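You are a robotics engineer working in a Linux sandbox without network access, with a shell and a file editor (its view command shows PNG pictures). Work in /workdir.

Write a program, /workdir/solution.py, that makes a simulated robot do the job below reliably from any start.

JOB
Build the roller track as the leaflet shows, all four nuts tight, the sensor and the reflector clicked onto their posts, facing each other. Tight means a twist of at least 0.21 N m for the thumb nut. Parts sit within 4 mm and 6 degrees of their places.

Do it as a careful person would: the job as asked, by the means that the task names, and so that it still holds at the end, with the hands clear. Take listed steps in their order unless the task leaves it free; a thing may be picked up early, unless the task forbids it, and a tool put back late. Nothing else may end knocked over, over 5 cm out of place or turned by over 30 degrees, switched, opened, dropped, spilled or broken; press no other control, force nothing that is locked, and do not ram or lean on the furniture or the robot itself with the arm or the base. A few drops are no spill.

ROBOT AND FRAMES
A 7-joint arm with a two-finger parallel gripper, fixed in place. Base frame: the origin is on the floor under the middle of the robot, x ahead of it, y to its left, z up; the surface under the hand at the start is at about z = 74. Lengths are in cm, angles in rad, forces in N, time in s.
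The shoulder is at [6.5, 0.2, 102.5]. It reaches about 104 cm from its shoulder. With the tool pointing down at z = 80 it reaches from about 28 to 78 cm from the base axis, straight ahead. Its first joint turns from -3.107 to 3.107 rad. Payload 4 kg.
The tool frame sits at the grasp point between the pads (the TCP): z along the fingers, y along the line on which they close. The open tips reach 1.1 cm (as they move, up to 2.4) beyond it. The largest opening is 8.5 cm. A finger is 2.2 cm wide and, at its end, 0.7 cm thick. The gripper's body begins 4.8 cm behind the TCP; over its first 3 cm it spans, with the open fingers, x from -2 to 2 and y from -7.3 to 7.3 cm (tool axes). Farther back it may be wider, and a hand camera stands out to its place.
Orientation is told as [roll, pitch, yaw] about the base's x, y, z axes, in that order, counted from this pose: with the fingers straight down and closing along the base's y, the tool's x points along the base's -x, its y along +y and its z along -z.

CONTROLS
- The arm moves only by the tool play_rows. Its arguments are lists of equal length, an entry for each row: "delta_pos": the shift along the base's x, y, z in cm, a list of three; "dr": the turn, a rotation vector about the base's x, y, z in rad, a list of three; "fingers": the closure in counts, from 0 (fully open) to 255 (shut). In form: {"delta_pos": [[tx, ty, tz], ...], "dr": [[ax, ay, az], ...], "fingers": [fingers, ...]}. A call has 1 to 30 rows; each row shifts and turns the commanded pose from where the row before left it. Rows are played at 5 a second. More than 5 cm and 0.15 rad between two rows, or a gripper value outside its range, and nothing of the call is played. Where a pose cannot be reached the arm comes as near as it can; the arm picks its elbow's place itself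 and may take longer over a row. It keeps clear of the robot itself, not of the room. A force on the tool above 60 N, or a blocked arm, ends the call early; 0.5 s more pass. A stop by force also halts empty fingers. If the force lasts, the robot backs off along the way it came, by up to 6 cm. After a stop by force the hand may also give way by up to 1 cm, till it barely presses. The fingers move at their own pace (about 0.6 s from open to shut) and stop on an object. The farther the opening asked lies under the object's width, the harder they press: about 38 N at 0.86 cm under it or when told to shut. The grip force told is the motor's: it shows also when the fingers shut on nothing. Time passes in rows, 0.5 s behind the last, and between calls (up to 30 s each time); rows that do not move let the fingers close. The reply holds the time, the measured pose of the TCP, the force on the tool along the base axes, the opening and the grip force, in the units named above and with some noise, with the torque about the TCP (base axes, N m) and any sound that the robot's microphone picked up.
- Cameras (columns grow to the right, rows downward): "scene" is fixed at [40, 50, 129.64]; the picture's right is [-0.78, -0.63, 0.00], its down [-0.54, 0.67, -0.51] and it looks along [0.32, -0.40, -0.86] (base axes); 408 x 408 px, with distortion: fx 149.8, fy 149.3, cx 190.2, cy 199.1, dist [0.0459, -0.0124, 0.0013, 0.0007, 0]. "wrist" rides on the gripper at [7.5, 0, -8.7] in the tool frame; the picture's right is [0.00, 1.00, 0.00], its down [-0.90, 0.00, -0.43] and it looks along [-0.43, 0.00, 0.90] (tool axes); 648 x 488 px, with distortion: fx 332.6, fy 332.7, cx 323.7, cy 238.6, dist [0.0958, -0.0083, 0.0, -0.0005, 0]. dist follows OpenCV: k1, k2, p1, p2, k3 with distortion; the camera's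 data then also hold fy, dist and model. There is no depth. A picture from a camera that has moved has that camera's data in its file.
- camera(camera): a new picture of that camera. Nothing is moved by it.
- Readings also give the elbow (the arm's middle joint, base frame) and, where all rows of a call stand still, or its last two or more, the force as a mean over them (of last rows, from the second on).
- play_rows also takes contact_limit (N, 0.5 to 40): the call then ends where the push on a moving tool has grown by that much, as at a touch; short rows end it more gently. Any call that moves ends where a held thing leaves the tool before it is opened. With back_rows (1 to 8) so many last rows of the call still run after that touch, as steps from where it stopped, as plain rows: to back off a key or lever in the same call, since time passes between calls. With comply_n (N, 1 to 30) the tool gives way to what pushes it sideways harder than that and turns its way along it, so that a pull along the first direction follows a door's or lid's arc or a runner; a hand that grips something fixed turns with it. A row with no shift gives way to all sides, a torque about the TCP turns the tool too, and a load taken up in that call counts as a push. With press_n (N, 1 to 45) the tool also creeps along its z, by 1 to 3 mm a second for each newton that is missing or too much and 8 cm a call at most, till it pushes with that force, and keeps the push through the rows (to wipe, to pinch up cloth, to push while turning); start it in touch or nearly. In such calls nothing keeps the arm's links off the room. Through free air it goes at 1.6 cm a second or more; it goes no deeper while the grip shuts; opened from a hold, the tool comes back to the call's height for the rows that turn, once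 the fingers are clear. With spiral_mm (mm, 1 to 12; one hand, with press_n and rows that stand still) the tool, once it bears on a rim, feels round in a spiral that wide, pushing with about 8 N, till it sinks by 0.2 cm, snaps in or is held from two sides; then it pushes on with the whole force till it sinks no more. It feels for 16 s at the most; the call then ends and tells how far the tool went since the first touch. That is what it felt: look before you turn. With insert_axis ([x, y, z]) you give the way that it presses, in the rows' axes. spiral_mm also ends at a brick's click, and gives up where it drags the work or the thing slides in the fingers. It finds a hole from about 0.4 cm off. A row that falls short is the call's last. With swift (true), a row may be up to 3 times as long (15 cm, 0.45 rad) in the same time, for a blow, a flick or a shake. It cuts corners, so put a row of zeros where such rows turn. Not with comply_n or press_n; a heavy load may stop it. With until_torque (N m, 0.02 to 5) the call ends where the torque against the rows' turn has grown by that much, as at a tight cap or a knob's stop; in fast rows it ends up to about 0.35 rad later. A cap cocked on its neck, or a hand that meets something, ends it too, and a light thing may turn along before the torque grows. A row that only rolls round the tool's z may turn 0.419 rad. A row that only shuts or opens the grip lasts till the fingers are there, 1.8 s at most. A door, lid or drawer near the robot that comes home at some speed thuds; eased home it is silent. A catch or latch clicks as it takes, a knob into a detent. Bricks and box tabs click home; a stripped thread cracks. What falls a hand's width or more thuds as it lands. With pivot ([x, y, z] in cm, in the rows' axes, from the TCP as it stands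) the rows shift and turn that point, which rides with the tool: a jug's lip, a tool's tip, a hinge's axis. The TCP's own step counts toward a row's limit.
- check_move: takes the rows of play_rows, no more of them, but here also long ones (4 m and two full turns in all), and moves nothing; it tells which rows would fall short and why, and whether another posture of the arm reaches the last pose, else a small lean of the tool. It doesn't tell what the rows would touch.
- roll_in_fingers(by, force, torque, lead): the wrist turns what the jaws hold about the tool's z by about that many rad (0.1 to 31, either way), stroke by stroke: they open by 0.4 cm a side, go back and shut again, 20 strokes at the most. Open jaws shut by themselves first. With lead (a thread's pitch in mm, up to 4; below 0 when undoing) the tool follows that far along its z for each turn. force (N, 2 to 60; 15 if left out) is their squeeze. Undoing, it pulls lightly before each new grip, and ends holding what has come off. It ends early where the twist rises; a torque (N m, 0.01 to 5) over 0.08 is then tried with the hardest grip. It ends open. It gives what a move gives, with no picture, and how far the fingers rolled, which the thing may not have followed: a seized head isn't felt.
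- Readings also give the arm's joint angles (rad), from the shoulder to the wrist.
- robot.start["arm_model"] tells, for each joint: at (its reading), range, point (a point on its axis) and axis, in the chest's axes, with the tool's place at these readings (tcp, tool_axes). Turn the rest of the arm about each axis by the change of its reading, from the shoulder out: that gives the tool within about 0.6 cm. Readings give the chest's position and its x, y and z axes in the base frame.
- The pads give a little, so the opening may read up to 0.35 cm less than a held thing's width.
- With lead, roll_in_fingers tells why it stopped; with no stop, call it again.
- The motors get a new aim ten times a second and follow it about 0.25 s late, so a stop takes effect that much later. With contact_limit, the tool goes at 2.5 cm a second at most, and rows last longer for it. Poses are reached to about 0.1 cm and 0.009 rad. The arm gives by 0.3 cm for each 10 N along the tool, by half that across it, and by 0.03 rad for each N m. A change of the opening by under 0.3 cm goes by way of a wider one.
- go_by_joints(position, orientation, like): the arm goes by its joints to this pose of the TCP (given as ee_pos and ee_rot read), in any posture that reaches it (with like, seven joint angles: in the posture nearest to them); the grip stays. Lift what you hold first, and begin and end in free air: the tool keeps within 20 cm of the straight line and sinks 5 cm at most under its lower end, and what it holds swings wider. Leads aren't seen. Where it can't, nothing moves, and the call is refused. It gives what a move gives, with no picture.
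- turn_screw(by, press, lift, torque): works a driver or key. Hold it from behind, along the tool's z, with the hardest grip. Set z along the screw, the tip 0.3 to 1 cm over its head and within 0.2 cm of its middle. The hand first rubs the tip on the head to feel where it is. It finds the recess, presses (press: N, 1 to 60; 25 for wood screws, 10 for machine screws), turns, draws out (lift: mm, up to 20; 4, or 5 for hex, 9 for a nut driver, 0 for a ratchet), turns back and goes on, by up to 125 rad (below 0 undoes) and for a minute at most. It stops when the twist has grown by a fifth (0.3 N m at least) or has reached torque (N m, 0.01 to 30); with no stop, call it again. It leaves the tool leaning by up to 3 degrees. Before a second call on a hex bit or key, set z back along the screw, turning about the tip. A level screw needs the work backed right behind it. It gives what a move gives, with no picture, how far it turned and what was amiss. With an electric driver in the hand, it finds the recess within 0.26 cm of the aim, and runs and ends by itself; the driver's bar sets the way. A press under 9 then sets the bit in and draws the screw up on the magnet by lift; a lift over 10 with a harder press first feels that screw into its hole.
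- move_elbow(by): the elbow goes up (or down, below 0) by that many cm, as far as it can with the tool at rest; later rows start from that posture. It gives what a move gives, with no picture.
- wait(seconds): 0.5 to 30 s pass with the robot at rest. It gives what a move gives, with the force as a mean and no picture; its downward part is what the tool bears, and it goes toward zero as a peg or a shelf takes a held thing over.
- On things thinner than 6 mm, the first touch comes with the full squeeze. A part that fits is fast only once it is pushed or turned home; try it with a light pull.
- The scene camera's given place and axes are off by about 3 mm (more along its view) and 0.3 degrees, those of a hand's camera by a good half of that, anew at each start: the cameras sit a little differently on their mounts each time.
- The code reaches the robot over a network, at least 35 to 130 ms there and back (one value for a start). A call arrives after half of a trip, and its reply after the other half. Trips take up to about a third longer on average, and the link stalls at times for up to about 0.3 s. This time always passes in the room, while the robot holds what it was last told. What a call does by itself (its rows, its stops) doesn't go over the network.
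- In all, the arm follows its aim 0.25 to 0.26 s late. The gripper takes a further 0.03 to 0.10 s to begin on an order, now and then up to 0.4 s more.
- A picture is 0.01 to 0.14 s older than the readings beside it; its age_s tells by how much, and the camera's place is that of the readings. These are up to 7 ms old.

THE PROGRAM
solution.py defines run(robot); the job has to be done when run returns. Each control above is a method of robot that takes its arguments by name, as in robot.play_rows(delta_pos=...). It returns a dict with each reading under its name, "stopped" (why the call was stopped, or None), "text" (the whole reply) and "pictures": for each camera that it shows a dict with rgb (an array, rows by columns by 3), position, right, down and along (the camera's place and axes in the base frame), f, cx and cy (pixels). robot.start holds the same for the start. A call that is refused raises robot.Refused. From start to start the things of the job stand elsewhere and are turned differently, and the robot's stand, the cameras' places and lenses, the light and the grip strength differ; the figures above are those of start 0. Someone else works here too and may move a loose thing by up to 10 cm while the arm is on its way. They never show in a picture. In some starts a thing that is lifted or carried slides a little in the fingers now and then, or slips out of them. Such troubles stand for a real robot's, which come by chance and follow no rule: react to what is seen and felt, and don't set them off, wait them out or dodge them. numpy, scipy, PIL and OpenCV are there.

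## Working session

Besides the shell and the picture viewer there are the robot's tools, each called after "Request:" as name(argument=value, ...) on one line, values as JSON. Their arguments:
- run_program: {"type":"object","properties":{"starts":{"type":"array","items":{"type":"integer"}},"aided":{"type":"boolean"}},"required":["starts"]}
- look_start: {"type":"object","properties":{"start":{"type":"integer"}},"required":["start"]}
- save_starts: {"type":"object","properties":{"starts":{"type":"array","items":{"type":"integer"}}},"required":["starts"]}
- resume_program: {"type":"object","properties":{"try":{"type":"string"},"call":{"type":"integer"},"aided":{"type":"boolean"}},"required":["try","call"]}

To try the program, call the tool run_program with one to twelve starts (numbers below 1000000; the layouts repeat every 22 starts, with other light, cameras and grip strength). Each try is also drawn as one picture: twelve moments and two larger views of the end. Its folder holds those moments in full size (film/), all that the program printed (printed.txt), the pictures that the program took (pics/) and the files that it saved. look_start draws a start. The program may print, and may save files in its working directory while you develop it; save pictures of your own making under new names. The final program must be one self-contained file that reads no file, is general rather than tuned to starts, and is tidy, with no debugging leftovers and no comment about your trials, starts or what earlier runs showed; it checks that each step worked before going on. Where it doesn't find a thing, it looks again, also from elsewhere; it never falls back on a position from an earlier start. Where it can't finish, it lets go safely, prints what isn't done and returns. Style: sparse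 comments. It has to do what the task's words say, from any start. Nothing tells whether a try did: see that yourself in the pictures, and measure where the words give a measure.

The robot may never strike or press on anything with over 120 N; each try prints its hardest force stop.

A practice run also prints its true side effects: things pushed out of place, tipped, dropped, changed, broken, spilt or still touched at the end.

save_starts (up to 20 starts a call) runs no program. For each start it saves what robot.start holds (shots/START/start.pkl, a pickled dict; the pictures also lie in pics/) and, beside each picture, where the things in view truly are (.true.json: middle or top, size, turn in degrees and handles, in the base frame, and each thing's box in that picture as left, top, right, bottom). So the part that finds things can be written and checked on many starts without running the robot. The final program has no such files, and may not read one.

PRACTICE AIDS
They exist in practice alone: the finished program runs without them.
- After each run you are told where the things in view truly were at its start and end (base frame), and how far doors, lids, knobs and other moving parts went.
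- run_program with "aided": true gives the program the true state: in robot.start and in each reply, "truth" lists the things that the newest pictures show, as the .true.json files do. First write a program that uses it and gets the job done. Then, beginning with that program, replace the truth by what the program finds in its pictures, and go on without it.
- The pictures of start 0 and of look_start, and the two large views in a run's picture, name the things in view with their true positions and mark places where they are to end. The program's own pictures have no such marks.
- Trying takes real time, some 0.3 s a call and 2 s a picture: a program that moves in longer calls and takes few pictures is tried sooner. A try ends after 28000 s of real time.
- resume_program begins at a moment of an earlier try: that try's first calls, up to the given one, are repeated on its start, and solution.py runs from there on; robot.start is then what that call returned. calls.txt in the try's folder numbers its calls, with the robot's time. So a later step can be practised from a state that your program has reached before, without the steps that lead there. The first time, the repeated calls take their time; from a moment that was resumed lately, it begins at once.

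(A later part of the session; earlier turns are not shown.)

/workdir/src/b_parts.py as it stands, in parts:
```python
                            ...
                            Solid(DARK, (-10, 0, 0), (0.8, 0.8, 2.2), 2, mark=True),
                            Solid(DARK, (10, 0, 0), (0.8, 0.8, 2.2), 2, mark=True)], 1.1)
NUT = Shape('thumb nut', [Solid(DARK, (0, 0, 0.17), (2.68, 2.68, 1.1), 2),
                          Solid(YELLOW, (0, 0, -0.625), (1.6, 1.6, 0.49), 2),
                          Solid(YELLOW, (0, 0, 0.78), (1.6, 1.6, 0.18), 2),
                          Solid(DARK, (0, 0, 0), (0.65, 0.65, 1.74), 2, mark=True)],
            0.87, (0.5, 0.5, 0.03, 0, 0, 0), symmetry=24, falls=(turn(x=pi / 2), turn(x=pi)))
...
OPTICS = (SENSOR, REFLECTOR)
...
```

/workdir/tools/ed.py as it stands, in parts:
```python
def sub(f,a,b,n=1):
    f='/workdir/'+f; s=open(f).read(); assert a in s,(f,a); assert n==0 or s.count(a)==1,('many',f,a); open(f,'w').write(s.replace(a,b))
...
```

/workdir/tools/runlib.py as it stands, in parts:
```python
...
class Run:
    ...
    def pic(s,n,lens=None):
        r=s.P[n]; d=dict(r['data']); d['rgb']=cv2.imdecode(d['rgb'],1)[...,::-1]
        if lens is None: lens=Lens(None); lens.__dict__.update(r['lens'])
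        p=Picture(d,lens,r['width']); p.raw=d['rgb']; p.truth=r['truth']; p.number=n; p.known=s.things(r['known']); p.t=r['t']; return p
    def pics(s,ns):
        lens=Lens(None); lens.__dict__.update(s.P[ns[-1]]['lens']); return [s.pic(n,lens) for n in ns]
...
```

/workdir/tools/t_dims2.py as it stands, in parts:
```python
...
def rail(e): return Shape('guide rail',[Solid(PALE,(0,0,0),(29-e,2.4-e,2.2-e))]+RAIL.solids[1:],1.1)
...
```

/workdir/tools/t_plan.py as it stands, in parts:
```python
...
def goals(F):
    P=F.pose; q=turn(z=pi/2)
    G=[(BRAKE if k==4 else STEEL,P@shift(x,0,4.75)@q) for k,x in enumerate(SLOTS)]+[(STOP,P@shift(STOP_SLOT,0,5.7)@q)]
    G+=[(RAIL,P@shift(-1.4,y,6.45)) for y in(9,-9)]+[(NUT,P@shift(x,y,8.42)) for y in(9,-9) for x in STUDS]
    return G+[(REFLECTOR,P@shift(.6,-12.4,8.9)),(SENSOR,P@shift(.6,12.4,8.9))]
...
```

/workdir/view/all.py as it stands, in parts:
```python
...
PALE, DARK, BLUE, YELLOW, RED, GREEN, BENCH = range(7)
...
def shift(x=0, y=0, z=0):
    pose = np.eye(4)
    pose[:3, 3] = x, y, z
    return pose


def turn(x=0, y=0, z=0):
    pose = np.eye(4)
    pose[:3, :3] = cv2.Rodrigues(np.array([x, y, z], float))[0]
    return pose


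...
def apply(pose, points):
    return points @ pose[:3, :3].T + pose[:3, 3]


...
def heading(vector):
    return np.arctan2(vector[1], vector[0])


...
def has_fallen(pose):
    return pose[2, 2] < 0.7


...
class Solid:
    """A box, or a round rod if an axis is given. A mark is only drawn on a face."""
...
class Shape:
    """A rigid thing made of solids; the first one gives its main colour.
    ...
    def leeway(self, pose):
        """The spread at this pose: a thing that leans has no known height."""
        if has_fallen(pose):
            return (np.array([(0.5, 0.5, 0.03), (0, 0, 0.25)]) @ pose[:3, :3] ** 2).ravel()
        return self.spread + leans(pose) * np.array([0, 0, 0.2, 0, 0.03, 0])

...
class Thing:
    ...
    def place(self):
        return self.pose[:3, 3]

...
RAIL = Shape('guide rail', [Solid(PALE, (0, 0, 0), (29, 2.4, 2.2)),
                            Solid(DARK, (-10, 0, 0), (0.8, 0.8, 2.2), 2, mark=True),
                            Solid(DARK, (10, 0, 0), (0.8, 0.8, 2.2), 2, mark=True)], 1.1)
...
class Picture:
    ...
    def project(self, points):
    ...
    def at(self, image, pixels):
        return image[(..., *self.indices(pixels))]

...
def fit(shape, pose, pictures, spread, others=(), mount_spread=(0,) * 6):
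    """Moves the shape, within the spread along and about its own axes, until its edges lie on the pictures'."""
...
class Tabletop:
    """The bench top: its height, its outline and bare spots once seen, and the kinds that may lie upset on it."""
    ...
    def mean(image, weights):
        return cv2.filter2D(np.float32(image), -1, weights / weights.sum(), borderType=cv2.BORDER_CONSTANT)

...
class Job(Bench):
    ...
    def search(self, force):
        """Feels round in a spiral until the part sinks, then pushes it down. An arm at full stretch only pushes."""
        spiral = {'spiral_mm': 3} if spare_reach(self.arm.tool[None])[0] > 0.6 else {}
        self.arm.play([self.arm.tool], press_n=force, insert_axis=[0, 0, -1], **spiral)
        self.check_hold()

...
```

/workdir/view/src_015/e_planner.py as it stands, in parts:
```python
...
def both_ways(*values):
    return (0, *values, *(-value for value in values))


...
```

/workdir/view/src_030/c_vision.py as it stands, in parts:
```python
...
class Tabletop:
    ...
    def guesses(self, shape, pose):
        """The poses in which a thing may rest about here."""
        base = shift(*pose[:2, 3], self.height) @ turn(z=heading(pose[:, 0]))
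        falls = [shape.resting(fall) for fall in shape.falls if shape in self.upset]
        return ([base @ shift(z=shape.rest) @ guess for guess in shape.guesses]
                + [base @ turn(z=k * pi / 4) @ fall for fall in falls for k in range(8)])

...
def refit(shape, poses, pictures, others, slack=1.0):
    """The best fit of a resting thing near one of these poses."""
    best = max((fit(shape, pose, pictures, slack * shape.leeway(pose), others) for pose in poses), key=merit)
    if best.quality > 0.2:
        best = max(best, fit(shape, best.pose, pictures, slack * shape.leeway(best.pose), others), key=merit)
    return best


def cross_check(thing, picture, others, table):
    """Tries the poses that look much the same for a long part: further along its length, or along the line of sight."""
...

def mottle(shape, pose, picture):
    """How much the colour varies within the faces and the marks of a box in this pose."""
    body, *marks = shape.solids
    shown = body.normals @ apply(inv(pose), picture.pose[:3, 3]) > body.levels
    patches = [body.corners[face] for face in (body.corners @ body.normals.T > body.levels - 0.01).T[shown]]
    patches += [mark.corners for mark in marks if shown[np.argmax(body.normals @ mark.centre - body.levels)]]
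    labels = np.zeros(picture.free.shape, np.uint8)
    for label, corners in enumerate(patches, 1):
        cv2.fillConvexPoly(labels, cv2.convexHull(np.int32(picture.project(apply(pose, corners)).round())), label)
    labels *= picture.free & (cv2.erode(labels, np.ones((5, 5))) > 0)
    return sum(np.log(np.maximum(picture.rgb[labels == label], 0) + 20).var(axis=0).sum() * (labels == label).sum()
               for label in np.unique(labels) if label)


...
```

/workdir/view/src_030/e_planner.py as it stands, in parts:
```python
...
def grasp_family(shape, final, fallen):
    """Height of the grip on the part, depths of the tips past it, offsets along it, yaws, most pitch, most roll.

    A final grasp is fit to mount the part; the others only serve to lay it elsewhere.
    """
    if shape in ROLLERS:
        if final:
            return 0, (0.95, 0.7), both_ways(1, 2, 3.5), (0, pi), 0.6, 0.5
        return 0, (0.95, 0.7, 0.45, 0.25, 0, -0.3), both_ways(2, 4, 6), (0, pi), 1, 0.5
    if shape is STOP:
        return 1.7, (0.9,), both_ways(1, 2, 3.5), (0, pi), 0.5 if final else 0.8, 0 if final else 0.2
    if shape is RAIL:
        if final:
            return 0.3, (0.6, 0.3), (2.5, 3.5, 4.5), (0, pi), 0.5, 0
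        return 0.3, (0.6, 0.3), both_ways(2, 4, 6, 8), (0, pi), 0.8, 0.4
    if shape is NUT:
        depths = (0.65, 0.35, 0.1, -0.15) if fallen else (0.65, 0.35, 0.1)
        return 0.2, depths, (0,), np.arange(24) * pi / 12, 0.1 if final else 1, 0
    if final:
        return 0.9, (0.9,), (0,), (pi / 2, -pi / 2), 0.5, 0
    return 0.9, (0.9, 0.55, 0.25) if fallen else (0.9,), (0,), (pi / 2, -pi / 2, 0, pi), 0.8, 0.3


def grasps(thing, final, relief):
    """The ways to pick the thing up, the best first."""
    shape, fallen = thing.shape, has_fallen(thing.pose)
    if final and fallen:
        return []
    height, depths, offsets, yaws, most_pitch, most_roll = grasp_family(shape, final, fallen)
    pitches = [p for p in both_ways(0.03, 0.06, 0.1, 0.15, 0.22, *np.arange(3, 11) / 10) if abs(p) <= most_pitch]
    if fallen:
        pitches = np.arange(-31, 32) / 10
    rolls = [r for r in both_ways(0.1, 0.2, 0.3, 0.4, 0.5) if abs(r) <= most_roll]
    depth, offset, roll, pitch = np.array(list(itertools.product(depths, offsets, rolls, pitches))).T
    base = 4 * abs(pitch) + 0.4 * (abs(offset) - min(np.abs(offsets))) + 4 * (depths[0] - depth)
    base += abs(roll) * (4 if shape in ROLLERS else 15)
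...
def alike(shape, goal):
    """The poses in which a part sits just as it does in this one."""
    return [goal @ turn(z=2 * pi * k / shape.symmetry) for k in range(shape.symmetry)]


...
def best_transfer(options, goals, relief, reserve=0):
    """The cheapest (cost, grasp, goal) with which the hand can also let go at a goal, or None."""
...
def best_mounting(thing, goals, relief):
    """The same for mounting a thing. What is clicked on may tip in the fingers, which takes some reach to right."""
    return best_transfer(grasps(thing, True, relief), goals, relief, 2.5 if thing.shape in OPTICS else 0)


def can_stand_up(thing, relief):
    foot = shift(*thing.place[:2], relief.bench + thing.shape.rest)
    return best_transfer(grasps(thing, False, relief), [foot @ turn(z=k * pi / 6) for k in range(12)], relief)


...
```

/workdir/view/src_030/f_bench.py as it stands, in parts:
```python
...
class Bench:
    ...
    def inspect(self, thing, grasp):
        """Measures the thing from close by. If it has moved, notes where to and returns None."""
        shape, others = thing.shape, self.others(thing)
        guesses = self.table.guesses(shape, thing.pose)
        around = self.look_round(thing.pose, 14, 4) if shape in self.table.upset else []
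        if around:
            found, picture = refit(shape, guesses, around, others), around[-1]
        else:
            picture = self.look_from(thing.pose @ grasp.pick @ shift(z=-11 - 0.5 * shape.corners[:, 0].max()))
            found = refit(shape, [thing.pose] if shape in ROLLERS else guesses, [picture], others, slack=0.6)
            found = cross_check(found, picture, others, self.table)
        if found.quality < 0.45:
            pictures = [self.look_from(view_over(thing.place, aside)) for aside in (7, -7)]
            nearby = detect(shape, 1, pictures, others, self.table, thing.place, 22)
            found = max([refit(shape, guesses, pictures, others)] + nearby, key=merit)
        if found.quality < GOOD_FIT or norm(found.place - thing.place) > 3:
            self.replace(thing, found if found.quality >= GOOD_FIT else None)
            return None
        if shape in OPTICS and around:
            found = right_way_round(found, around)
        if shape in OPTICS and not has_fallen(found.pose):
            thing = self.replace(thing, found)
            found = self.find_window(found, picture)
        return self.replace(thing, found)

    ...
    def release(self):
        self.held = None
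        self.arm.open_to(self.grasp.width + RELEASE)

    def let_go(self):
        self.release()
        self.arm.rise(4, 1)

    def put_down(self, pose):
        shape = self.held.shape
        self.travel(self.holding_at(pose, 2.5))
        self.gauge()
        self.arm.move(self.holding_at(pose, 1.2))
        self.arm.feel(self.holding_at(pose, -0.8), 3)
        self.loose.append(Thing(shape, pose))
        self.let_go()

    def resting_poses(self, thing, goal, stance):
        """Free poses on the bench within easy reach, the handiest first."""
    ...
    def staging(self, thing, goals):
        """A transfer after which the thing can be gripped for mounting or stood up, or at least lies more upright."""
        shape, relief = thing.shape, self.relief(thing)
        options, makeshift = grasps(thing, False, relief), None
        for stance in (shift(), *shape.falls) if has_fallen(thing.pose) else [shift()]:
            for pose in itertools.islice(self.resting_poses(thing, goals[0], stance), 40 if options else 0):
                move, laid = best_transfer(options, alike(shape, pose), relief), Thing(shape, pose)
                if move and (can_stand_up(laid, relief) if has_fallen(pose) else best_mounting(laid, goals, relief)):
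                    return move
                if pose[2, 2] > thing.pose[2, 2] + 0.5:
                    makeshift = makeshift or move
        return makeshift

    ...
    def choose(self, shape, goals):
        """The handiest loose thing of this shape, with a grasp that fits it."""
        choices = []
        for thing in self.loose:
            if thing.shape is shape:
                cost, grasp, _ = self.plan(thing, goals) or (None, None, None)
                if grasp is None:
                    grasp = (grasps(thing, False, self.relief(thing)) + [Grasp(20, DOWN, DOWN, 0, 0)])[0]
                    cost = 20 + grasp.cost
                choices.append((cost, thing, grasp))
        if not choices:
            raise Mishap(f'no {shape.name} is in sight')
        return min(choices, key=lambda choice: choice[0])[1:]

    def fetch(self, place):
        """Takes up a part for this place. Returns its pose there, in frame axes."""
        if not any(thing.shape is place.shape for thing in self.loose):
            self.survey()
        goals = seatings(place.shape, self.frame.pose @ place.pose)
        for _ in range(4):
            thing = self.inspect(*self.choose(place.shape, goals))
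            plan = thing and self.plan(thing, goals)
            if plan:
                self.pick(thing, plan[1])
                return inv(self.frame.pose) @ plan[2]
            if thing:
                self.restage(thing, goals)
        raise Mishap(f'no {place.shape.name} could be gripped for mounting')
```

```bash
cd /workdir/tools; export OMP_NUM_THREADS=1; cat tail.py; python runlib.py 030_start161 "[49,54,58,60,61,68]" 0.65 3 raw
```

```text
# ---- debug tail (development only)
import pickle, time, sys, traceback, os
_LOG = open('log.txt', 'w'); _state = {'t': 0, 'truth': None, 'n': 0, 'pics': []}
def _log(*a): print('%7.1f' % _state['t'], *a, file=_LOG, flush=True)
_r = lambda v, k=2: np.round(v, k).tolist()
class _Robot:
    def __init__(s, r): s._r = r; s.start = r.start; s.Refused = r.Refused; s.n = 0; _state['truth'] = r.start.get('truth')
    def __getattr__(s, name):
        f = getattr(s._r, name)
        def g(**k):
            s.n += 1
            try: o = f(**k)
            except s.Refused as e: _log('  REFUSED', name, e); raise
            _state['t'] = o.get('time', _state['t'])
            if name == 'camera':
                _state['truth'] = o.get('truth'); _state['data'] = o['pictures']['wrist']
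            else:
                opts = {a: b for a, b in k.items() if a not in ('delta_pos', 'dr', 'fingers', 'position', 'orientation', 'like')}
                extra = {a: b for a, b in o.items() if a not in ('stopped', 'text', 'time', 'ee_pos', 'ee_rot', 'force', 'moment', 'grip_width', 'finger_force', 'joint angles', 'elbow', 'chest position', 'chest axes', 'pictures', 'truth', 'mean force') and not a.startswith(('stopped in', 'joints allow')) and 'joints allow' not in a}
                d = _r(np.sum(k['delta_pos'], axis=0)) + [len(k['delta_pos'])] if 'delta_pos' in k else ''
                _log('   .%d' % s.n, name[:9], d, opts or '', o['ee_pos'], 'F', o['force'], 'Mz', o['moment'][2], 'w', o['grip_width'], 'j3/7', o['joint angles'][2], o['joint angles'][6], (o['stopped'] or '').replace('the force on the tool changed by as much as was asked; the commanded pose now lies on the row\'s line, as far along as the tool got', 'TOUCH')[:250], extra or '')
            return o
        return g
def _true(shape, place):
    T = [t for t in _state['truth'] or [] if t['name'] == {'frame': 'track frame', 'roller rack': 'roller rest'}.get(shape.name, shape.name)]
    if not T: return ''
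    t = min(T, key=lambda t: norm(np.array(t['centre']) - place)); c = np.array(t['centre'], float)
    if shape is SENSOR: c = c + apply(turn(z=np.radians(t['yaw'])), np.array([0, -.33, 0]))
    if shape is FRAME: c[2] = 74
    return 'err %s yaw %s tilt %s' % (_r(place - c), t['yaw'], t['tilt'])
_fit = fit
def fit(shape, pose, pictures, spread, others=(), mount_spread=(0,) * 6):
    t = _fit(shape, pose, pictures, spread, others, mount_spread)
    who = sys._getframe(1).f_code.co_name
    if who == 'fit_frame': who = sys._getframe(2).f_code.co_name
    if who not in ('refit', '<genexpr>'):
        _log('  fit', who, shape.name, 'pic', [p.number for p in pictures], 'q %.2f' % t.quality, _r(t.place), 'moved', _r(apply(inv(pose), t.place)), _r(rotation_vector(inv(pose) @ t.pose), 3), _true(shape, t.place))
    if len(pictures) <= 7 and who not in ('refit', '<genexpr>'):
        pickle.dump(dict(who=who, shape=shape.name, pose=pose, found=t.pose, spread=spread, pics=[p.number for p in pictures], others=[(o.shape.name, o.pose) for o in others], mount=pictures[0].lens.mount, t=_state['t']), _FITS); _FITS.flush()
    return t
_FITS = open('fits.pkl', 'wb'); _PICS = open('pics.pkl', 'wb')
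_look = Bench.look
def _look2(self):
    p = _look(self); p.number = _state['n']; _state['n'] += 1
    d = dict(_state['data']); d['rgb'] = cv2.imencode('.jpg', np.ascontiguousarray(d['rgb'][..., ::-1]), [cv2.IMWRITE_JPEG_QUALITY, 97, cv2.IMWRITE_JPEG_SAMPLING_FACTOR, cv2.IMWRITE_JPEG_SAMPLING_FACTOR_444])[1]
    pickle.dump(dict(data=d, width=self.arm.width, truth=_state['truth'], t=_state['t'], lens=dict(self.lens.__dict__), known=[(o.shape.name, o.pose) for o in self.others()]), _PICS); _PICS.flush()
    _log('  pic', p.number); return p
Bench.look = _look2
def _trace(cls, name, show):
    f = getattr(cls, name)
    def g(self, *a, **k):
        try: o = f(self, *a, **k)
        except Mishap as e:
            if not hasattr(e, 'seen'): e.seen = 1; _log('!!', name, e)
            raise
        if show: _log('>', name, show(self, o, *a, **k))
        return o
    setattr(cls, name, g)
_th = lambda t: '%s q%.2f %s yaw %.0f %s' % (t.shape.name, t.quality, _r(t.place), np.degrees(heading(t.pose[:3, 0])), _true(t.shape, t.place))
_trace(Bench, 'survey', lambda s, o, *a: ''.join('\n          ' + _th(t) for t in s.stand + s.rack + s.loose))
_trace(Bench, 'find_frame', lambda s, o: _th(s.frame) + str((_r(s.lens.mount[:3, 3]), _r(rotation_vector(s.lens.mount), 3))))
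_trace(Bench, 'inspect', lambda s, o, *a: _th(o) if o else 'q0.00 MOVED')
_trace(Bench, 'pick', lambda s, o, t, g: 'cost %.1f opening %.1f hold %s %s' % (g.cost, g.opening, _r(s.held.place), _r(polar(t.pose @ g.pick)[1:])))
_trace(Bench, 'put_down', lambda s, o, p: _r(p[:3, 3]))
_trace(Bench, 'travel', None)
for _n in ('lay_in', 'click_on', 'start_nut'): _trace(Job, _n, lambda s, o, p, g: '%s gap %s %s' % (o, s.held and round(s.gap(g), 2), s.arm.sounds))
def _nut(s):
    if not _state['truth']: return ''
    T = [t for t in s.robot._r.camera(camera='wrist')['truth'] if t['name'] == 'thumb nut']
    return [(t['yaw'], t['centre'][2]) for t in T if norm(np.array(t['centre']) - s.arm.tool[:3, 3]) < 4]
_trace(Job, 'mount', None); _trace(Job, 'verify', lambda s, o, p: '======== ' + p.name)
_run = run
def run(robot):
    try: _run(_Robot(robot))
    except Exception: _log(traceback.format_exc()); print(traceback.format_exc()[-700:])
```

View /workdir/view/v.png

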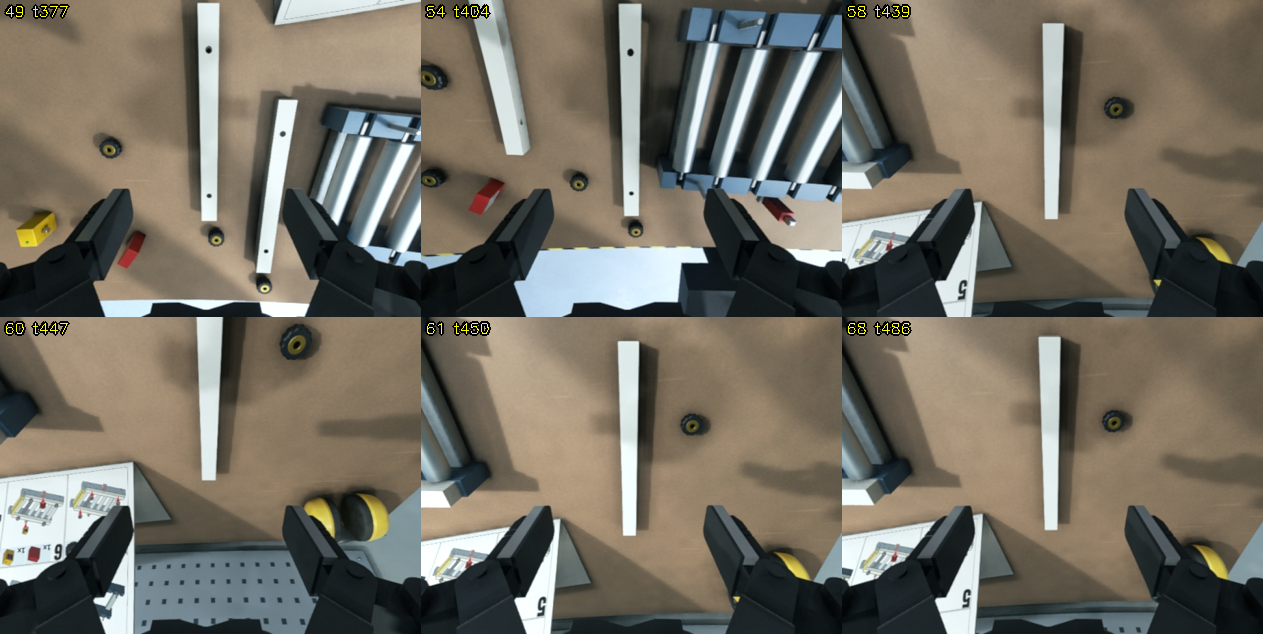

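```bash
cd /workdir/tools; export OMP_NUM_THREADS=1; cat > t_holes.py <<'E'
from runlib import *
import re
def dips(pose,p):
    grey=p.rgb.mean(axis=2); out=[]
    for end in (-10,10):
        strip=np.array([[(end+x,y,1.1) for y in (-.25,0,.25)] for x in np.arange(-25,26)/10])
        px=p.project(apply(pose,strip))
        if not p.at(p.free,px).all(): out.append(np.nan); continue
        l=p.at(grey,px).min(axis=1)
        out.append((l[8:-8]/np.minimum(l[:-16],l[16:])).min())
    return out
rows=[]
for d in sorted(glob.glob('/workdir/runs/0[23]*_start*')):
    if not os.path.exists(d+'/pics.pkl') or not os.path.exists(d+'/log.txt'): continue
    n=os.path.basename(d)
    L=open(d+'/log.txt').read().splitlines(); last=None; R=None
    for l in L:
        m=re.search(r'  pic (\d+)$',l)
        if m: last=int(m[1])
        m=re.search(r'> inspect guide rail q([\d.]+) (\[.*?\]) yaw (-?\d+).*?(tilt (\d+))?$',l)
        if m:
            R=R or Run(n); p=R.pic(last); pose=shift(*eval(m[2]))@turn(z=np.radians(int(m[3])))
            pose=fit(RAIL,pose,[p],(.1,.1,.01,0,0,.01)).pose
            rows.append((n,last,float(m[1]),m[5],*dips(pose,p)))
pickle.dump(rows,open('/workdir/view/holes.pkl','wb'))
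up=[r for r in rows if r[3] in ('0',)]; print(len(rows),len(up))
best=np.array([np.nanmin(r[4:]) if np.isfinite(r[4:]).any() else np.nan for r in up]); print('none visible',np.isnan(best).sum(),'one visible',sum(np.isnan(r[4:]).sum()==1 for r in up))
print('upright best-hole ratio pct',np.nanpercentile(best,[0,50,90,99,100]).round(2),'all holes',np.nanpercentile([r[4:] for r in up],[50,90,99,100]).round(2))
for r in rows:
    if r[3]!='0' or not np.nanmax(r[4:])<.6: print(r[:4],np.round(r[4:],2))
E
time python t_holes.py 2>&1 | tail -40
```

```text
182 174
none visible 0 one visible 9
upright best-hole ratio pct [0.02 0.1  0.23 0.33 0.35] all holes [0.16 0.31 0.43 0.51]
('030_start161', 58, 0.57, '90') [1. 1.]
('030_start161', 61, 0.56, '90') [1. 1.]
('030_start161', 68, 0.55, '90') [1. 1.]
('030_start161', 71, 0.57, '90') [1.   0.99]
('030_start161', 78, 0.6, '90') [1.   0.99]
('030_start161', 85, 0.51, '90') [1. 1.]
('030_start161', 92, 0.51, '90') [1.   0.99]
('030_start161', 95, 0.51, '90') [1. 1.]
real	0m18.451s
user	0m16.306s
sys	0m1.380s
```

```bash
cd /workdir; for r in 014 015 017 019 020 022 024 026 027 030 031; do echo -n "$r ($(ls -d runs/${r}_start* | wc -l)): "; grep -H "slipped" runs/${r}_start*/printed.txt | sed -E 's/runs\/[0-9]+_start([0-9]+).*the (.*) slipped.*/\1:\2/' | tr '\n' ','; echo; done; grep -nE "guide rail|!!" runs/030_start161/log.txt | grep -vE "gauge" | cut -c1-190 | sed -n '1,32p'
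```

```text
014 (2): 
015 (12): 21:light sensor,
017 (12): 0:steel roller,10:guide rail,
019 (12): 20:guide rail,
020 (12): 71:thumb nut,72:thumb nut,73:end stop,73:thumb nut,76:light sensor,
022 (12): 90:guide rail,93:reflector,
024 (12): 118:guide rail,130:guide rail,130:guide rail,130:reflector,130:reflector,131:light sensor,
026 (12): 134:thumb nut,134:thumb nut,134:reflector,142:light sensor,
027 (12): 155:thumb nut,
030 (12): 156:guide rail,159:reflector,160:thumb nut,161:steel roller,161:guide rail,165:light sensor,
031 (12): 169:guide rail,171:guide rail,175:light sensor,176:light sensor,
37:          guide rail q0.83 [51.9, 33.16, 75.1] yaw -0 err [0.0, 0.06, -0.0] yaw 0.0 tilt 0
38:          guide rail q0.79 [61.93, 43.22, 75.11] yaw 2 err [-0.07, 0.02, 0.01] yaw 2.0 tilt 0
214:  296.6 !! travel the steel roller slipped out of the fingers
285:  377.4 > inspect guide rail q1.00 [61.93, 43.17, 75.1] yaw 2 err [-0.07, -0.03, 0.0] yaw 2.0 tilt 0
288:  381.1   fit pick guide rail pic [50] q 0.95 [61.88, 43.15, 75.1] moved [-0.05, -0.02, 0.0] [0.0, 0.0, -0.0] err [-0.12, -0.05, 0.0] yaw 2.0 tilt 0
296:  389.5 !! travel the guide rail slipped out of the fingers
307:  403.8 > inspect guide rail q1.00 [51.89, 33.11, 75.1] yaw -0 err [-0.01, 0.01, 0.0] yaw 0.0 tilt 0
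310:  407.0   fit pick guide rail pic [55] q 0.94 [51.84, 33.11, 75.1] moved [-0.06, 0.0, 0.0] [0.0, 0.0, -0.0] err [-0.06, 0.01, 0.0] yaw 0.0 tilt 0
335:  433.4   fit seen_at guide rail pic [57] q 0.89 [62.74, 12.28, 80.53] moved [0.01, 0.01, 0.08] [0.0, 0.003, -0.001] err [-0.06, -0.02, 0.03] yaw 84.0 tilt 0
339:  439.3 > inspect guide rail q0.57 [63.41, 48.57, 75.1] yaw 176 err [-0.09, -0.03, -0.1] yaw -4.0 tilt 90
342:  442.6   fit pick guide rail pic [59] q 0.27 [63.4, 48.51, 75.1] moved [-0.0, 0.06, -0.0] [0.0, 0.0, 0.004] err [-0.1, -0.09, -0.1] yaw -4.0 tilt 90
343:  442.6 !! pick the guide rail is not where it was
350:  450.1 > inspect guide rail q0.56 [63.41, 48.51, 75.1] yaw 176 err [-0.09, -0.09, -0.1] yaw -4.0 tilt 90
353:  453.3   fit pick guide rail pic [62] q 0.27 [63.41, 48.5, 75.1] moved [0.0, 0.01, -0.0] [0.0, 0.0, -0.003] err [-0.09, -0.1, -0.1] yaw -4.0 tilt 90
354:  453.3 !! pick the guide rail is not where it was
371:  486.2 > inspect guide rail q0.55 [63.5, 48.6, 75.1] yaw 176 err [-0.0, -0.0, -0.1] yaw -4.0 tilt 90
374:  489.6   fit pick guide rail pic [69] q 0.28 [63.49, 48.48, 75.1] moved [-0.0, 0.12, -0.0] [0.0, 0.0, 0.002] err [-0.01, -0.12, -0.1] yaw -4.0 tilt 90
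375:  489.6 !! pick the guide rail is not where it was
382:  497.0 > inspect guide rail q0.57 [63.47, 48.59, 75.1] yaw 176 err [-0.03, -0.01, -0.1] yaw -4.0 tilt 90
385:  500.1   fit pick guide rail pic [72] q 0.28 [63.47, 48.49, 75.1] moved [-0.0, 0.1, -0.0] [0.0, 0.0, 0.003] err [-0.03, -0.11, -0.1] yaw -4.0 tilt 90
439:  678.8 !! mount it does not go into its place
452:  700.4 > inspect guide rail q0.60 [63.32, 48.54, 75.1] yaw 176 err [0.12, -0.06, -0.1] yaw -3.0 tilt 90
455:  703.8   fit pick guide rail pic [79] q 0.27 [63.32, 48.54, 75.1] moved [-0.0, 0.01, -0.0] [0.0, 0.0, 0.004] err [0.12, -0.06, -0.1] yaw -3.0 tilt 90
456:  703.8 !! pick the guide rail is not where it was
473:  737.4 > inspect guide rail q0.51 [63.43, 48.57, 75.1] yaw 176 err [0.23, -0.03, -0.1] yaw -3.0 tilt 90
476:  741.0   fit pick guide rail pic [86] q 0.33 [63.51, 48.61, 75.1] moved [-0.08, -0.04, 0.0] [0.0, 0.0, 0.003] err [0.31, 0.01, -0.1] yaw -3.0 tilt 90
533:  917.4 !! mount it does not go into its place
545:  933.6 > inspect guide rail q0.51 [63.38, 48.47, 75.1] yaw 177 err [0.18, -0.13, -0.1] yaw -3.0 tilt 90
548:  937.3   fit pick guide rail pic [93] q 0.25 [63.38, 48.49, 75.1] moved [0.0, -0.01, -0.0] [0.0, 0.0, -0.002] err [0.18, -0.11, -0.1] yaw -3.0 tilt 90
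549:  937.3 !! pick the guide rail is not where it was
556:  945.1 > inspect guide rail q0.51 [63.4, 48.59, 75.1] yaw 177 err [0.2, -0.01, -0.1] yaw -3.0 tilt 90
559:  948.4   fit pick guide rail pic [96] q 0.26 [63.41, 48.48, 75.1] moved [-0.02, 0.11, -0.0] [0.0, 0.0, 0.003] err [0.21, -0.12, -0.1] yaw -3.0 tilt 90
```

```bash
cd /workdir; grep -hE "DROP" runs/021_start*/log.txt runs/023_start*/log.txt | grep -E "stop|rail" | cut -c1-260 | head -30; cat tools/drop.py | head -40
```

```text
 1089.1 DROP end stop T 2.8 from [32.2, 17.3, 76.7] hand [40.5, 11.7, 90.3] [('end stop', [34.4, 38.5, 2.7], 136.0, 0, 'F', [-33.1, -14.8, -71.3])]
 1600.8 DROP rail 1 T 2.4 from [49.5, 29.4, 75.1] hand [54.3, 25.6, 87.8] [('guide rail', [50.3, 32.1, 75.2], 5.0, 90, 'F', [-25.8, 0.7, 1.2])]
 3098.7 DROP rail 2 T 3.0 from [50.6, 33.3, 75.1] hand [50.1, 23.0, 87.8] [('guide rail', [44.3, 34.3, 75.1], 4.0, 0, 'F', [-28.3, -5.2, 1.1]), ('guide rail', [59.3, 39.4, 75.1], -5.0, 0, 'F', [-32.6, 10.1, 1.1])]
 1006.4 DROP end stop T 3.8 from [50.9, -6.7, 76.7] hand [56.9, -9.9, 87.4] [('end stop', [53.1, -8.3, 80.5], -112.0, 26, 'F', [10.2, -13.8, 6.5])]
 1426.5 DROP rail 1 T 1.0 from [73.7, 26.8, 75.1] hand [75.8, 26.8, 80.5] []
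 1491.4 DROP rail 2 T 3.0 from [63.4, 22.0, 75.1] hand [68.0, 26.0, 79.7] [('guide rail', [67.4, 22.7, 75.2], -7.0, 90, 'F', [-20.9, 0.2, 1.2])]
  701.5 DROP end stop T 2.4 from [35.8, 1.1, 76.7] hand [40.9, -1.7, 90.5] [('end stop', [40.4, -1.6, 76.7], 146.0, 0, 'F', [-1.5, -16.3, 2.7])]
  768.8 DROP rail 1 T 0.6 from [50.8, 29.8, 75.1] hand [55.2, 30.3, 80.1] []
  882.8 DROP rail 2 T 2.2 from [44.5, 22.8, 75.1] hand [50.2, 16.6, 87.6] [('guide rail', [49.2, 28.3, 75.1], -19.0, 0, 'F', [-31.7, -8.9, 1.1])]
 1440.8 DROP end stop T 0.6 from [37.0, -4.6, 76.7] hand [36.8, -3.4, 82.9] [('end stop', [37.2, -5.0, 76.7], -172.0, 0, 'F', [1.4, -18.0, 2.7])]
 2566.6 DROP rail 1 T 2.4 from [50.0, 29.0, 75.1] hand [55.9, 24.2, 87.8] [('guide rail', [53.2, 24.5, 75.1], 17.0, 0, 'F', [-27.4, -0.8, 1.1])]
 2647.8 DROP rail 2 T 3.6 from [59.6, 18.3, 75.1] hand [52.7, 9.4, 88.1] [('guide rail', [55.1, 19.8, 78.9], -63.0, 96, 'F', [-22.7, 0.9, 4.9])]
 1224.2 DROP end stop T 2.0 from [34.2, 2.4, 76.7] hand [37.5, 1.2, 90.3] [('end stop', [36.1, 1.5, 76.7], 22.0, 0, 'F', [0.4, -21.5, 2.7])]
 1288.8 DROP rail 1 T 3.8 from [50.6, 30.1, 75.1] hand [62.5, 16.3, 87.9] [('guide rail', [60.2, 20.2, 79.2], 40.0, 75, 'F', [-19.4, 1.7, 5.2])]
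  726.9 DROP end stop T 3.2 from [45.3, 5.3, 76.7] hand [58.5, -3.1, 90.3] [('end stop', [50.2, -2.6, 77.7], 179.0, 90, 'F', [4.8, -16.8, 3.7])]
 1161.2 DROP rail 1 T 2.0 from [59.9, 28.4, 75.1] hand [64.2, 26.2, 88.0] [('guide rail', [56.0, 22.4, 75.1], 0.0, 0, 'F', [-20.3, -11.4, 1.1]), ('guide rail', [61.8, 26.8, 75.1], 6.0, 0, 'F', [-24.8, -5.7, 1.1])]
 1284.1 DROP rail 2 T 2.4 from [58.1, -37.9, 75.1] hand [63.6, -23.7, 87.8] [('guide rail', [61.9, -26.4, 75.7], 5.0, 90, 'F', [28.4, -4.7, 1.7])]
 1177.2 DROP end stop T 2.2 from [33.8, -1.6, 76.7] hand [38.7, -4.7, 90.4] [('end stop', [37.9, -4.1, 76.7], -30.0, 0, 'F', [-3.9, -15.8, 2.7])]
 1243.0 DROP rail 1 T 3.6 from [58.0, 20.2, 75.1] hand [63.0, 7.2, 87.9] [('guide rail', [58.1, 20.7, 75.2], -9.0, 90, 'F', [-29.0, 4.0, 1.2])]
  608.7 DROP end stop T 1.0 from [34.2, 10.9, 76.8] hand [34.2, 10.9, 83.1] []
  663.6 DROP rail 1 T 3.2 from [29.8, 15.7, 75.1] hand [53.1, 11.9, 87.8] [('guide rail', [50.8, 10.9, 81.1], 91.0, 0, 'F', [-7.5, 0.7, 7.1])]


# ---- practice only: opens the fingers once in each part's first carry, to exercise the recovery
_D = {'job': None, 'left': None, 'done': set(), 'place': None, 'before': None, 'rng': None}
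_ONLY = SMALL_PARTS
def _scene(job):
    r = job.robot._r; T = {}
    for c in ('scene', 'wrist'):
        for t in r.camera(camera=c).get('truth') or []: T[(t['name'], tuple(t['centre']))] = t
    return T
_play0 = Arm.play
def _play(self, poses, **options):
    job = _D['job']
    if job is None or not job.held: _D['left'] = None; return _play0(self, poses, **options)
    if _D['left'] is None and _D['place'] not in _D['done'] and (_ONLY is None or job.held.shape in _ONLY):
        _D['done'].add(_D['place']); _D['left'] = int(_D['rng'].uniform(0.5, 4.2) / 0.2); _D['T'] = _D['left'] * .2
    if _D['left'] is None or options: return _play0(self, poses, **options)
    if _D['left'] >= len(poses) + 3:
        _D['left'] -= len(poses) + 3; return _play0(self, poses, **options)
    k = min(_D['left'], 22); _D['left'] = None
    poses = np.concatenate([poses, np.repeat(poses[-1:], 12, axis=0)])[:k + 8]
    path = np.concatenate([[self.tool], poses])
    turns = Rotation.from_matrix(path[1:, :3, :3] @ path[:-1, :3, :3].transpose(0, 2, 1)).as_rotvec()
    fingers = [finger_counts(self.width + .8) if k <= i < k + 3 else 255 for i in range(len(poses))]
    self.note(self.robot.play_rows(delta_pos=np.diff(path[:, :3, 3], axis=0).tolist(), dr=turns.tolist(), fingers=fingers))
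    job.robot._r.wait(seconds=2)
    after = _scene(job); new = [t for key, t in after.items() if not any(n == key[0] and norm(np.subtract(c, key[1])) < .35 for n, c in _D['seen'])]
    _log('DROP', _D['place'], 'T %.1f' % _D['T'], 'from', _r(job.home.place, 1), 'hand', _r(poses[k][:3, 3], 1),
         [(t['name'], t['centre'], t['yaw'], t['tilt'], 'F', _r(apply(inv(job.frame.pose), np.array(t['centre'])), 1)) for t in new if t['name'] == job.held.shape.name])
    return 'dropped'
Arm.play = _play
_pick0 = Bench.pick
def _pick(self, thing, grasp):
    if _D['place'] not in _D['done']: _D['seen'] = list(_scene(self))
    return _pick0(self, thing, grasp)
Bench.pick = _pick
_complete0 = Job.complete
def _complete(self, place):
    _D['job'], _D['place'] = self, place.name
    if _D['rng'] is None: _D['rng'] = np.random.default_rng(int(abs(self.robot.start['pictures']['wrist']['rgb'].sum())))
```

```bash
cd /workdir; cp -r src view/src_031; cd tools; cat > /tmp/e1.py <<'E'
import sys; sys.path.insert(0,'/workdir/tools')
import os; os.chdir('/workdir')
from ed import sub
sub('src/b_parts.py',"""(0.8, 0.8, 2.2), 2, mark=True)], 1.1)
""","""(0.8, 0.8, 2.2), 2, mark=True)], 1.1)
TIPPED_RAIL = Shape('guide rail', [Solid(PALE, (0, 0, 0), (29, 2.2, 2.4))], 1.2)
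RAILS = (RAIL, TIPPED_RAIL)
ON_EDGE = (turn(x=0.9), turn(x=-0.9))  # just past the balance of a tipped rail
""")
sub('src/c_vision.py',"""def mottle(shape, pose, picture):""","""def as_it_lies(rail, pictures, others, table):
    \"\"\"The rail, upright or tipped on its side according to whether there is a hole in its top.\"\"\"
    strip = apply(rail.pose, np.array([[(x, y, 1.1) for y in both_ways(0.25)] for x in np.arange(-13, 13, 0.1)]))
    shape = TIPPED_RAIL
    for picture in pictures:
        pixels = picture.project(strip)
        light = picture.at(picture.rgb.mean(axis=2), pixels).min(axis=1)
        dark = light[8:-8] < 0.75 * np.minimum(light[:-16], light[16:])
        if (dark & picture.at(picture.free, pixels[8:-8]).all(axis=1)).any():
            shape = RAIL
    return rail if shape is rail.shape else refit(shape, table.guesses(shape, rail.pose), pictures, others)


def mottle(shape, pose, picture):""")
sub('src/e_planner.py',"""    if shape is RAIL:
        if final:
            return 0.3, (0.6, 0.3), (2.5, 3.5, 4.5), (0, pi), 0.5, 0
        return 0.3, (0.6, 0.3), both_ways(2, 4, 6, 8), (0, pi), 0.8, 0.4
""","""    if shape in RAILS:
        if final:
            return 0.3, (0.6, 0.3), (2.5, 3.5, 4.5), (0, pi), 0.5, 0
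        return 0.3, (0.6, 0.3) if shape is RAIL else (0,), both_ways(2, 4, 6, 8), (0, pi), 0.8, 0.4
""")
sub('src/e_planner.py',"    if final and fallen:\n","    if final and (fallen or shape is TIPPED_RAIL):\n")
sub('src/e_planner.py',"""def can_stand_up(thing, relief):""","""def stances(thing):
    \"\"\"The ways in which a thing may be set down on its way to standing upright.\"\"\"
    if thing.shape is TIPPED_RAIL:
        return ON_EDGE
    return (shift(), *thing.shape.falls) if has_fallen(thing.pose) else (shift(),)


def come_to_rest(shape, pose):
    \"\"\"The thing once it is let go in this pose: a rail on its edge sinks onto its face.\"\"\"
    if shape is not TIPPED_RAIL or not has_fallen(pose):
        return Thing(shape, pose)
    height = apply(pose, shape.corners)[:, 2].min() + RAIL.rest
    return Thing(RAIL, shift(*pose[:2, 3] + 1.2 * pose[:2, 2], height) @ turn(z=heading(pose[:, 0])))


def can_stand_up(thing, relief):""")
sub('src/f_bench.py',"""            found = cross_check(found, picture, others, self.table)
        if found.quality < 0.45:
""","""            found = cross_check(found, picture, others, self.table)
        pictures = [picture]
        if found.quality < 0.45:
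""")
sub('src/f_bench.py',"""        if shape in OPTICS and around:
""","""        if shape in RAILS:
            found = as_it_lies(found, pictures, others, self.table)
        if shape in OPTICS and around:
""")
sub('src/f_bench.py',"""        self.loose.append(Thing(shape, pose))
        self.let_go()
""","""        self.loose.append(come_to_rest(shape, pose))
        if shape is TIPPED_RAIL:
            self.release()
            self.arm.move(self.arm.tool @ shift(z=-3), 0.5)  # draws the lower finger out from under it
        self.let_go()
""")
sub('src/f_bench.py',"""        for stance in (shift(), *shape.falls) if has_fallen(thing.pose) else [shift()]:
            for pose in itertools.islice(self.resting_poses(thing, goals[0], stance), 40 if options else 0):
                move, laid = best_transfer(options, alike(shape, pose), relief), Thing(shape, pose)
                if move and (can_stand_up(laid, relief) if has_fallen(pose) else best_mounting(laid, goals, relief)):
                    return move
                if pose[2, 2] > thing.pose[2, 2] + 0.5:
                    makeshift = makeshift or move
""","""        for stance in stances(thing):
            for pose in itertools.islice(self.resting_poses(thing, goals[0], stance), 40 if options else 0):
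                move, laid = best_transfer(options, alike(shape, pose), relief), come_to_rest(shape, pose)
                fallen = has_fallen(laid.pose)
                if move and (can_stand_up(laid, relief) if fallen else best_mounting(laid, goals, relief)):
                    return move
                if shape is TIPPED_RAIL or pose[2, 2] > thing.pose[2, 2] + 0.5:
                    makeshift = makeshift or move
""")
sub('src/f_bench.py',"            if thing.shape is shape:\n                cost, grasp","            if thing.shape.name == shape.name:\n                cost, grasp")
sub('src/f_bench.py',"if not any(thing.shape is place.shape for thing in self.loose):","if not any(thing.shape.name == place.shape.name for thing in self.loose):")
E
python /tmp/e1.py; diff -r ../view/src_031 ../src | grep -c '^>' ; cat t_fall.py | head -40; cat layouts.py | head -20
```

```text
48
# planner test: small parts in fallen poses at random free spots
from t_mover import *
rng=np.random.default_rng(int(sys.argv[2])); tot={}
for n in eval(sys.argv[1]):
    if n not in LAY: continue
    J=Fake(LAY[n]); J.built=list(PLACES[:9]); J.loose=[t for t in J.loose if t.shape in SMALL_PARTS]
    for place in (PLACES[9],PLACES[13],PLACES[14]):
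        goals=seatings(place.shape,J.frame.pose@place.pose)
        t=next((t for t in J.loose if t.shape is place.shape),None)
        if t is None: continue
        for k,fall in enumerate(place.shape.falls):
            R=J.relief(t)
            for _ in range(200):
                c=t.place+rng.uniform(0,.8)*(J.frame.place-t.place)+rng.normal(0,3,3); c[2]=74
                u=Thing(t.shape,shift(*c)@turn(z=rng.uniform(0,2*pi))@t.shape.resting(fall))
                if R.clearance(apply(u.pose,u.shape.corners)*(1,1,0)+74*Z,.6)>0 and norm(apply(inv(J.frame.pose),c)/(17,11,1),np.inf)>1: break
            J.replace(t,u); steps=[]; t0=time.time()
            for _ in range(5):
                if J.plan(u,goals): break
                J.log=[]
                try: J.restage(u,goals)
                except Mishap:
                    steps.append('NONE'); G=grasps(u,False,J.relief(u)); print(n,u.shape.name,k,len(steps),'at',apply(inv(J.frame.pose),u.place).round(0),'top dir %.0f'%np.degrees(wrap(heading(u.pose[:,2])-polar(u.pose)[0])),'r%.0f'%polar(u.pose)[1],len(G),sorted({round(float(np.arccos(-g.pick[2,2])),1) for g in G})); break
                v=Thing(u.shape,J.log[-1][1]); J.replace(u,v); u=v; steps.append('%.0f'%J.log[0][1])
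            J.replace(u,t); key=(place.shape.name,k); tot.setdefault(key,[]).append('/'.join(steps)+('(r%.0f d%.0f)'%(polar(shift(*c))[1],-R.clearance(c[None],3)) if 'NONE' in steps else '')+('[%.0fs]'%(time.time()-t0) if time.time()-t0>15 else ''))
for k,v in tot.items(): print(k,*v)
# builds view/layouts.pkl: per layout, the things known after the first survey, the rack and the bench outline
from runlib import *
out={}
for d in sorted(glob.glob('/workdir/runs/01[457]_start*')):
    if not os.path.exists(d+'/pics.pkl'): continue
    s=int(d.split('start')[-1])%22; P=stream(d+'/pics.pkl')
    k=[n for n,r in enumerate(P) if len(r['known'])>12]
    if not k or not P[0]['truth']: continue
    known=P[k[0]]['known']; T={}
    for r in P[:k[0]+3]:
        for t in r['truth']: T[(t['name'],tuple(np.round(t['centre'][:2])))]=t
    t0=max([json.load(open(f'/workdir/shots/{s}/pics/000_{c}.true.json'))['things'] for c in('scene','wrist')],key=len)
    things=[tthing(t) for t in t0 if t['name'] in SH_ and t['name']!='track frame']
    rest=[t for t in T.values() if t['name']=='roller rest']
    L=[(a,b) for a,b in known if a in('frame','leaflet stand')]+[(t.shape.name,t.pose) for t in things]
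    if rest: L.append(('roller rack',shift(*rest[0]['centre'][:2],74)@turn(z=np.radians(rest[0]['yaw']))))
    R=Run(os.path.basename(d)); pics=R.pics(list(range(k[0]-8,k[0]))); tb=Tabletop(74.); kn=R.things([x for x in L if x[0]!='roller rack'])
    tb.trace(pics,[t for t in kn if t.shape in(FRAME,STAND)]); tb.note_bare(pics,kn)
    if not rest: L+=[('roller rack',t.pose) for t in detect_rack(pics,kn,tb)]
    out[s]=dict(things=L,sides=tb.sides,bare=tb.bare); print(s,len(L),len(tb.bare),flush=True)
```

```bash
cd /workdir/tools; export OMP_NUM_THREADS=1; cat > t_holes2.py <<'E'
from runlib import *
import re
tb=Tabletop(74.); c={}
for d in sorted(glob.glob('/workdir/runs/0[23]*_start*')):
    if not os.path.exists(d+'/pics.pkl') or not os.path.exists(d+'/log.txt'): continue
    n=os.path.basename(d); last=None; R=None
    for l in open(d+'/log.txt').read().splitlines():
        m=re.search(r'  pic (\d+)$',l)
        if m: last=int(m[1])
        m=re.search(r'> inspect guide rail q([\d.]+) (\[.*?\]) yaw (-?\d+).*?(tilt (\d+))?$',l)
        if m:
            R=R or Run(n); p=R.pic(last); pose=shift(*eval(m[2]))@turn(z=np.radians(int(m[3])))
            t=fit(RAIL,pose,[p],(.1,.1,.01,0,0,.01)); u=as_it_lies(t,[p],[],tb); k=(m[5],u.shape is TIPPED_RAIL); c[k]=c.get(k,0)+1
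            if u.shape is TIPPED_RAIL:
                p2=R.pic(last+1); v=cross_check(fit(u.shape,u.pose,[p2],.3*u.shape.leeway(u.pose)),p2,[],tb); print(n,last,'q %.2f'%u.quality,u.place.round(2),'pick q %.2f'%v.quality,v.place.round(2))
print(c)
E
python t_holes2.py; sed -n 1,40p t_mover.py
```

```text
030_start161 58 q 1.00 [63.4  48.55 75.2 ] pick q 0.98 [63.4  48.58 75.21]
030_start161 61 q 1.00 [63.4  48.54 75.2 ] pick q 0.98 [63.4  48.57 75.21]
030_start161 68 q 1.00 [63.48 48.56 75.2 ] pick q 0.98 [63.48 48.55 75.21]
030_start161 71 q 1.00 [63.46 48.57 75.2 ] pick q 0.99 [63.45 48.56 75.21]
030_start161 78 q 1.00 [63.27 48.55 75.2 ] pick q 0.98 [63.28 48.61 75.2 ]
030_start161 85 q 1.00 [63.21 48.55 75.21] pick q 0.99 [63.07 48.56 75.21]
030_start161 92 q 1.00 [63.17 48.53 75.21] pick q 0.99 [65.17 48.46 75.23]
030_start161 95 q 1.00 [63.18 48.56 75.21] pick q 0.98 [63.2  48.57 75.21]
{('0', False): 174, ('90', True): 8}
# t_mover.py LAYOUTS N : moves the part about to be fetched to random free spots, and asks the planner
from runlib import *
LAY=pickle.load(open('/workdir/view/layouts.pkl','rb'))
class Fake(Job):
    def __init__(s,d):
        T=[Thing(SHN[a],b) for a,b in d['things']]
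        s.frame=[t for t in T if t.shape is FRAME][0]; s.stand=[t for t in T if t.shape is STAND]; s.rack=[t for t in T if t.shape is RACK]
        s.loose=[t for t in T if t.shape not in(FRAME,STAND,RACK)]; s.built=[]; s.snags=[]; s.held=None
        s.table=Tabletop(74.); s.table.sides=d['sides']; s.table.bare=d['bare']; s.log=[]
    def pick(s,t,g): s.log.append(('pick',g.cost))
    def put_down(s,p): s.log.append(('put',p))
def footprint(t,grow=0):
    P=[]
    for so in t.shape.bulk:
        h=so.half+grow; P.append(so.centre*(1,1,0)+filled(h*[(1,1,0),(1,-1,0),(-1,-1,0),(-1,1,0)],30))
    return apply(t.pose,np.vstack(P))
def moved(J,t,rng,gap):
    R=J.relief(t)
    for _ in range(200):
        r=rng.uniform(3,10); a=rng.uniform(0,2*pi); rest=-t.shape.corners[:,2].min()
        p=shift(t.place[0]+r*np.cos(a),t.place[1]+r*np.sin(a),74+rest)@turn(z=heading(t.pose[:,0])+rng.uniform(-.5,.5))
        u=Thing(t.shape,p); f=footprint(u); f[:,2]=74
        F=J.frame; loc=apply(inv(F.pose),f)
        if R.clearance(f,gap)>0 and J.table.depth(f).min()>0 and not ((abs(loc[:,0])<16.4)&(abs(loc[:,1])<10)).any(): return u
if __name__=='__main__':
  rng=np.random.default_rng(int(sys.argv[3]) if len(sys.argv)>3 else 0); tot={}; bad=[]
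  for n in eval(sys.argv[1]):
    if n not in LAY: continue
    J=Fake(LAY[n]); o=''
    for place in PLACES:
        goals=seatings(place.shape,J.frame.pose@place.pose)
        try: t,_=J.choose(place.shape,goals)
        except Mishap: J.built.append(place); continue
        for k in range(int(sys.argv[2])):
            u=moved(J,t,rng,.4)
            if u is None: continue
            J.replace(t,u); J.log=[]
            if J.plan(u,goals): res='direct'
            else:
                try: J.restage(u,goals); res='restage'
```

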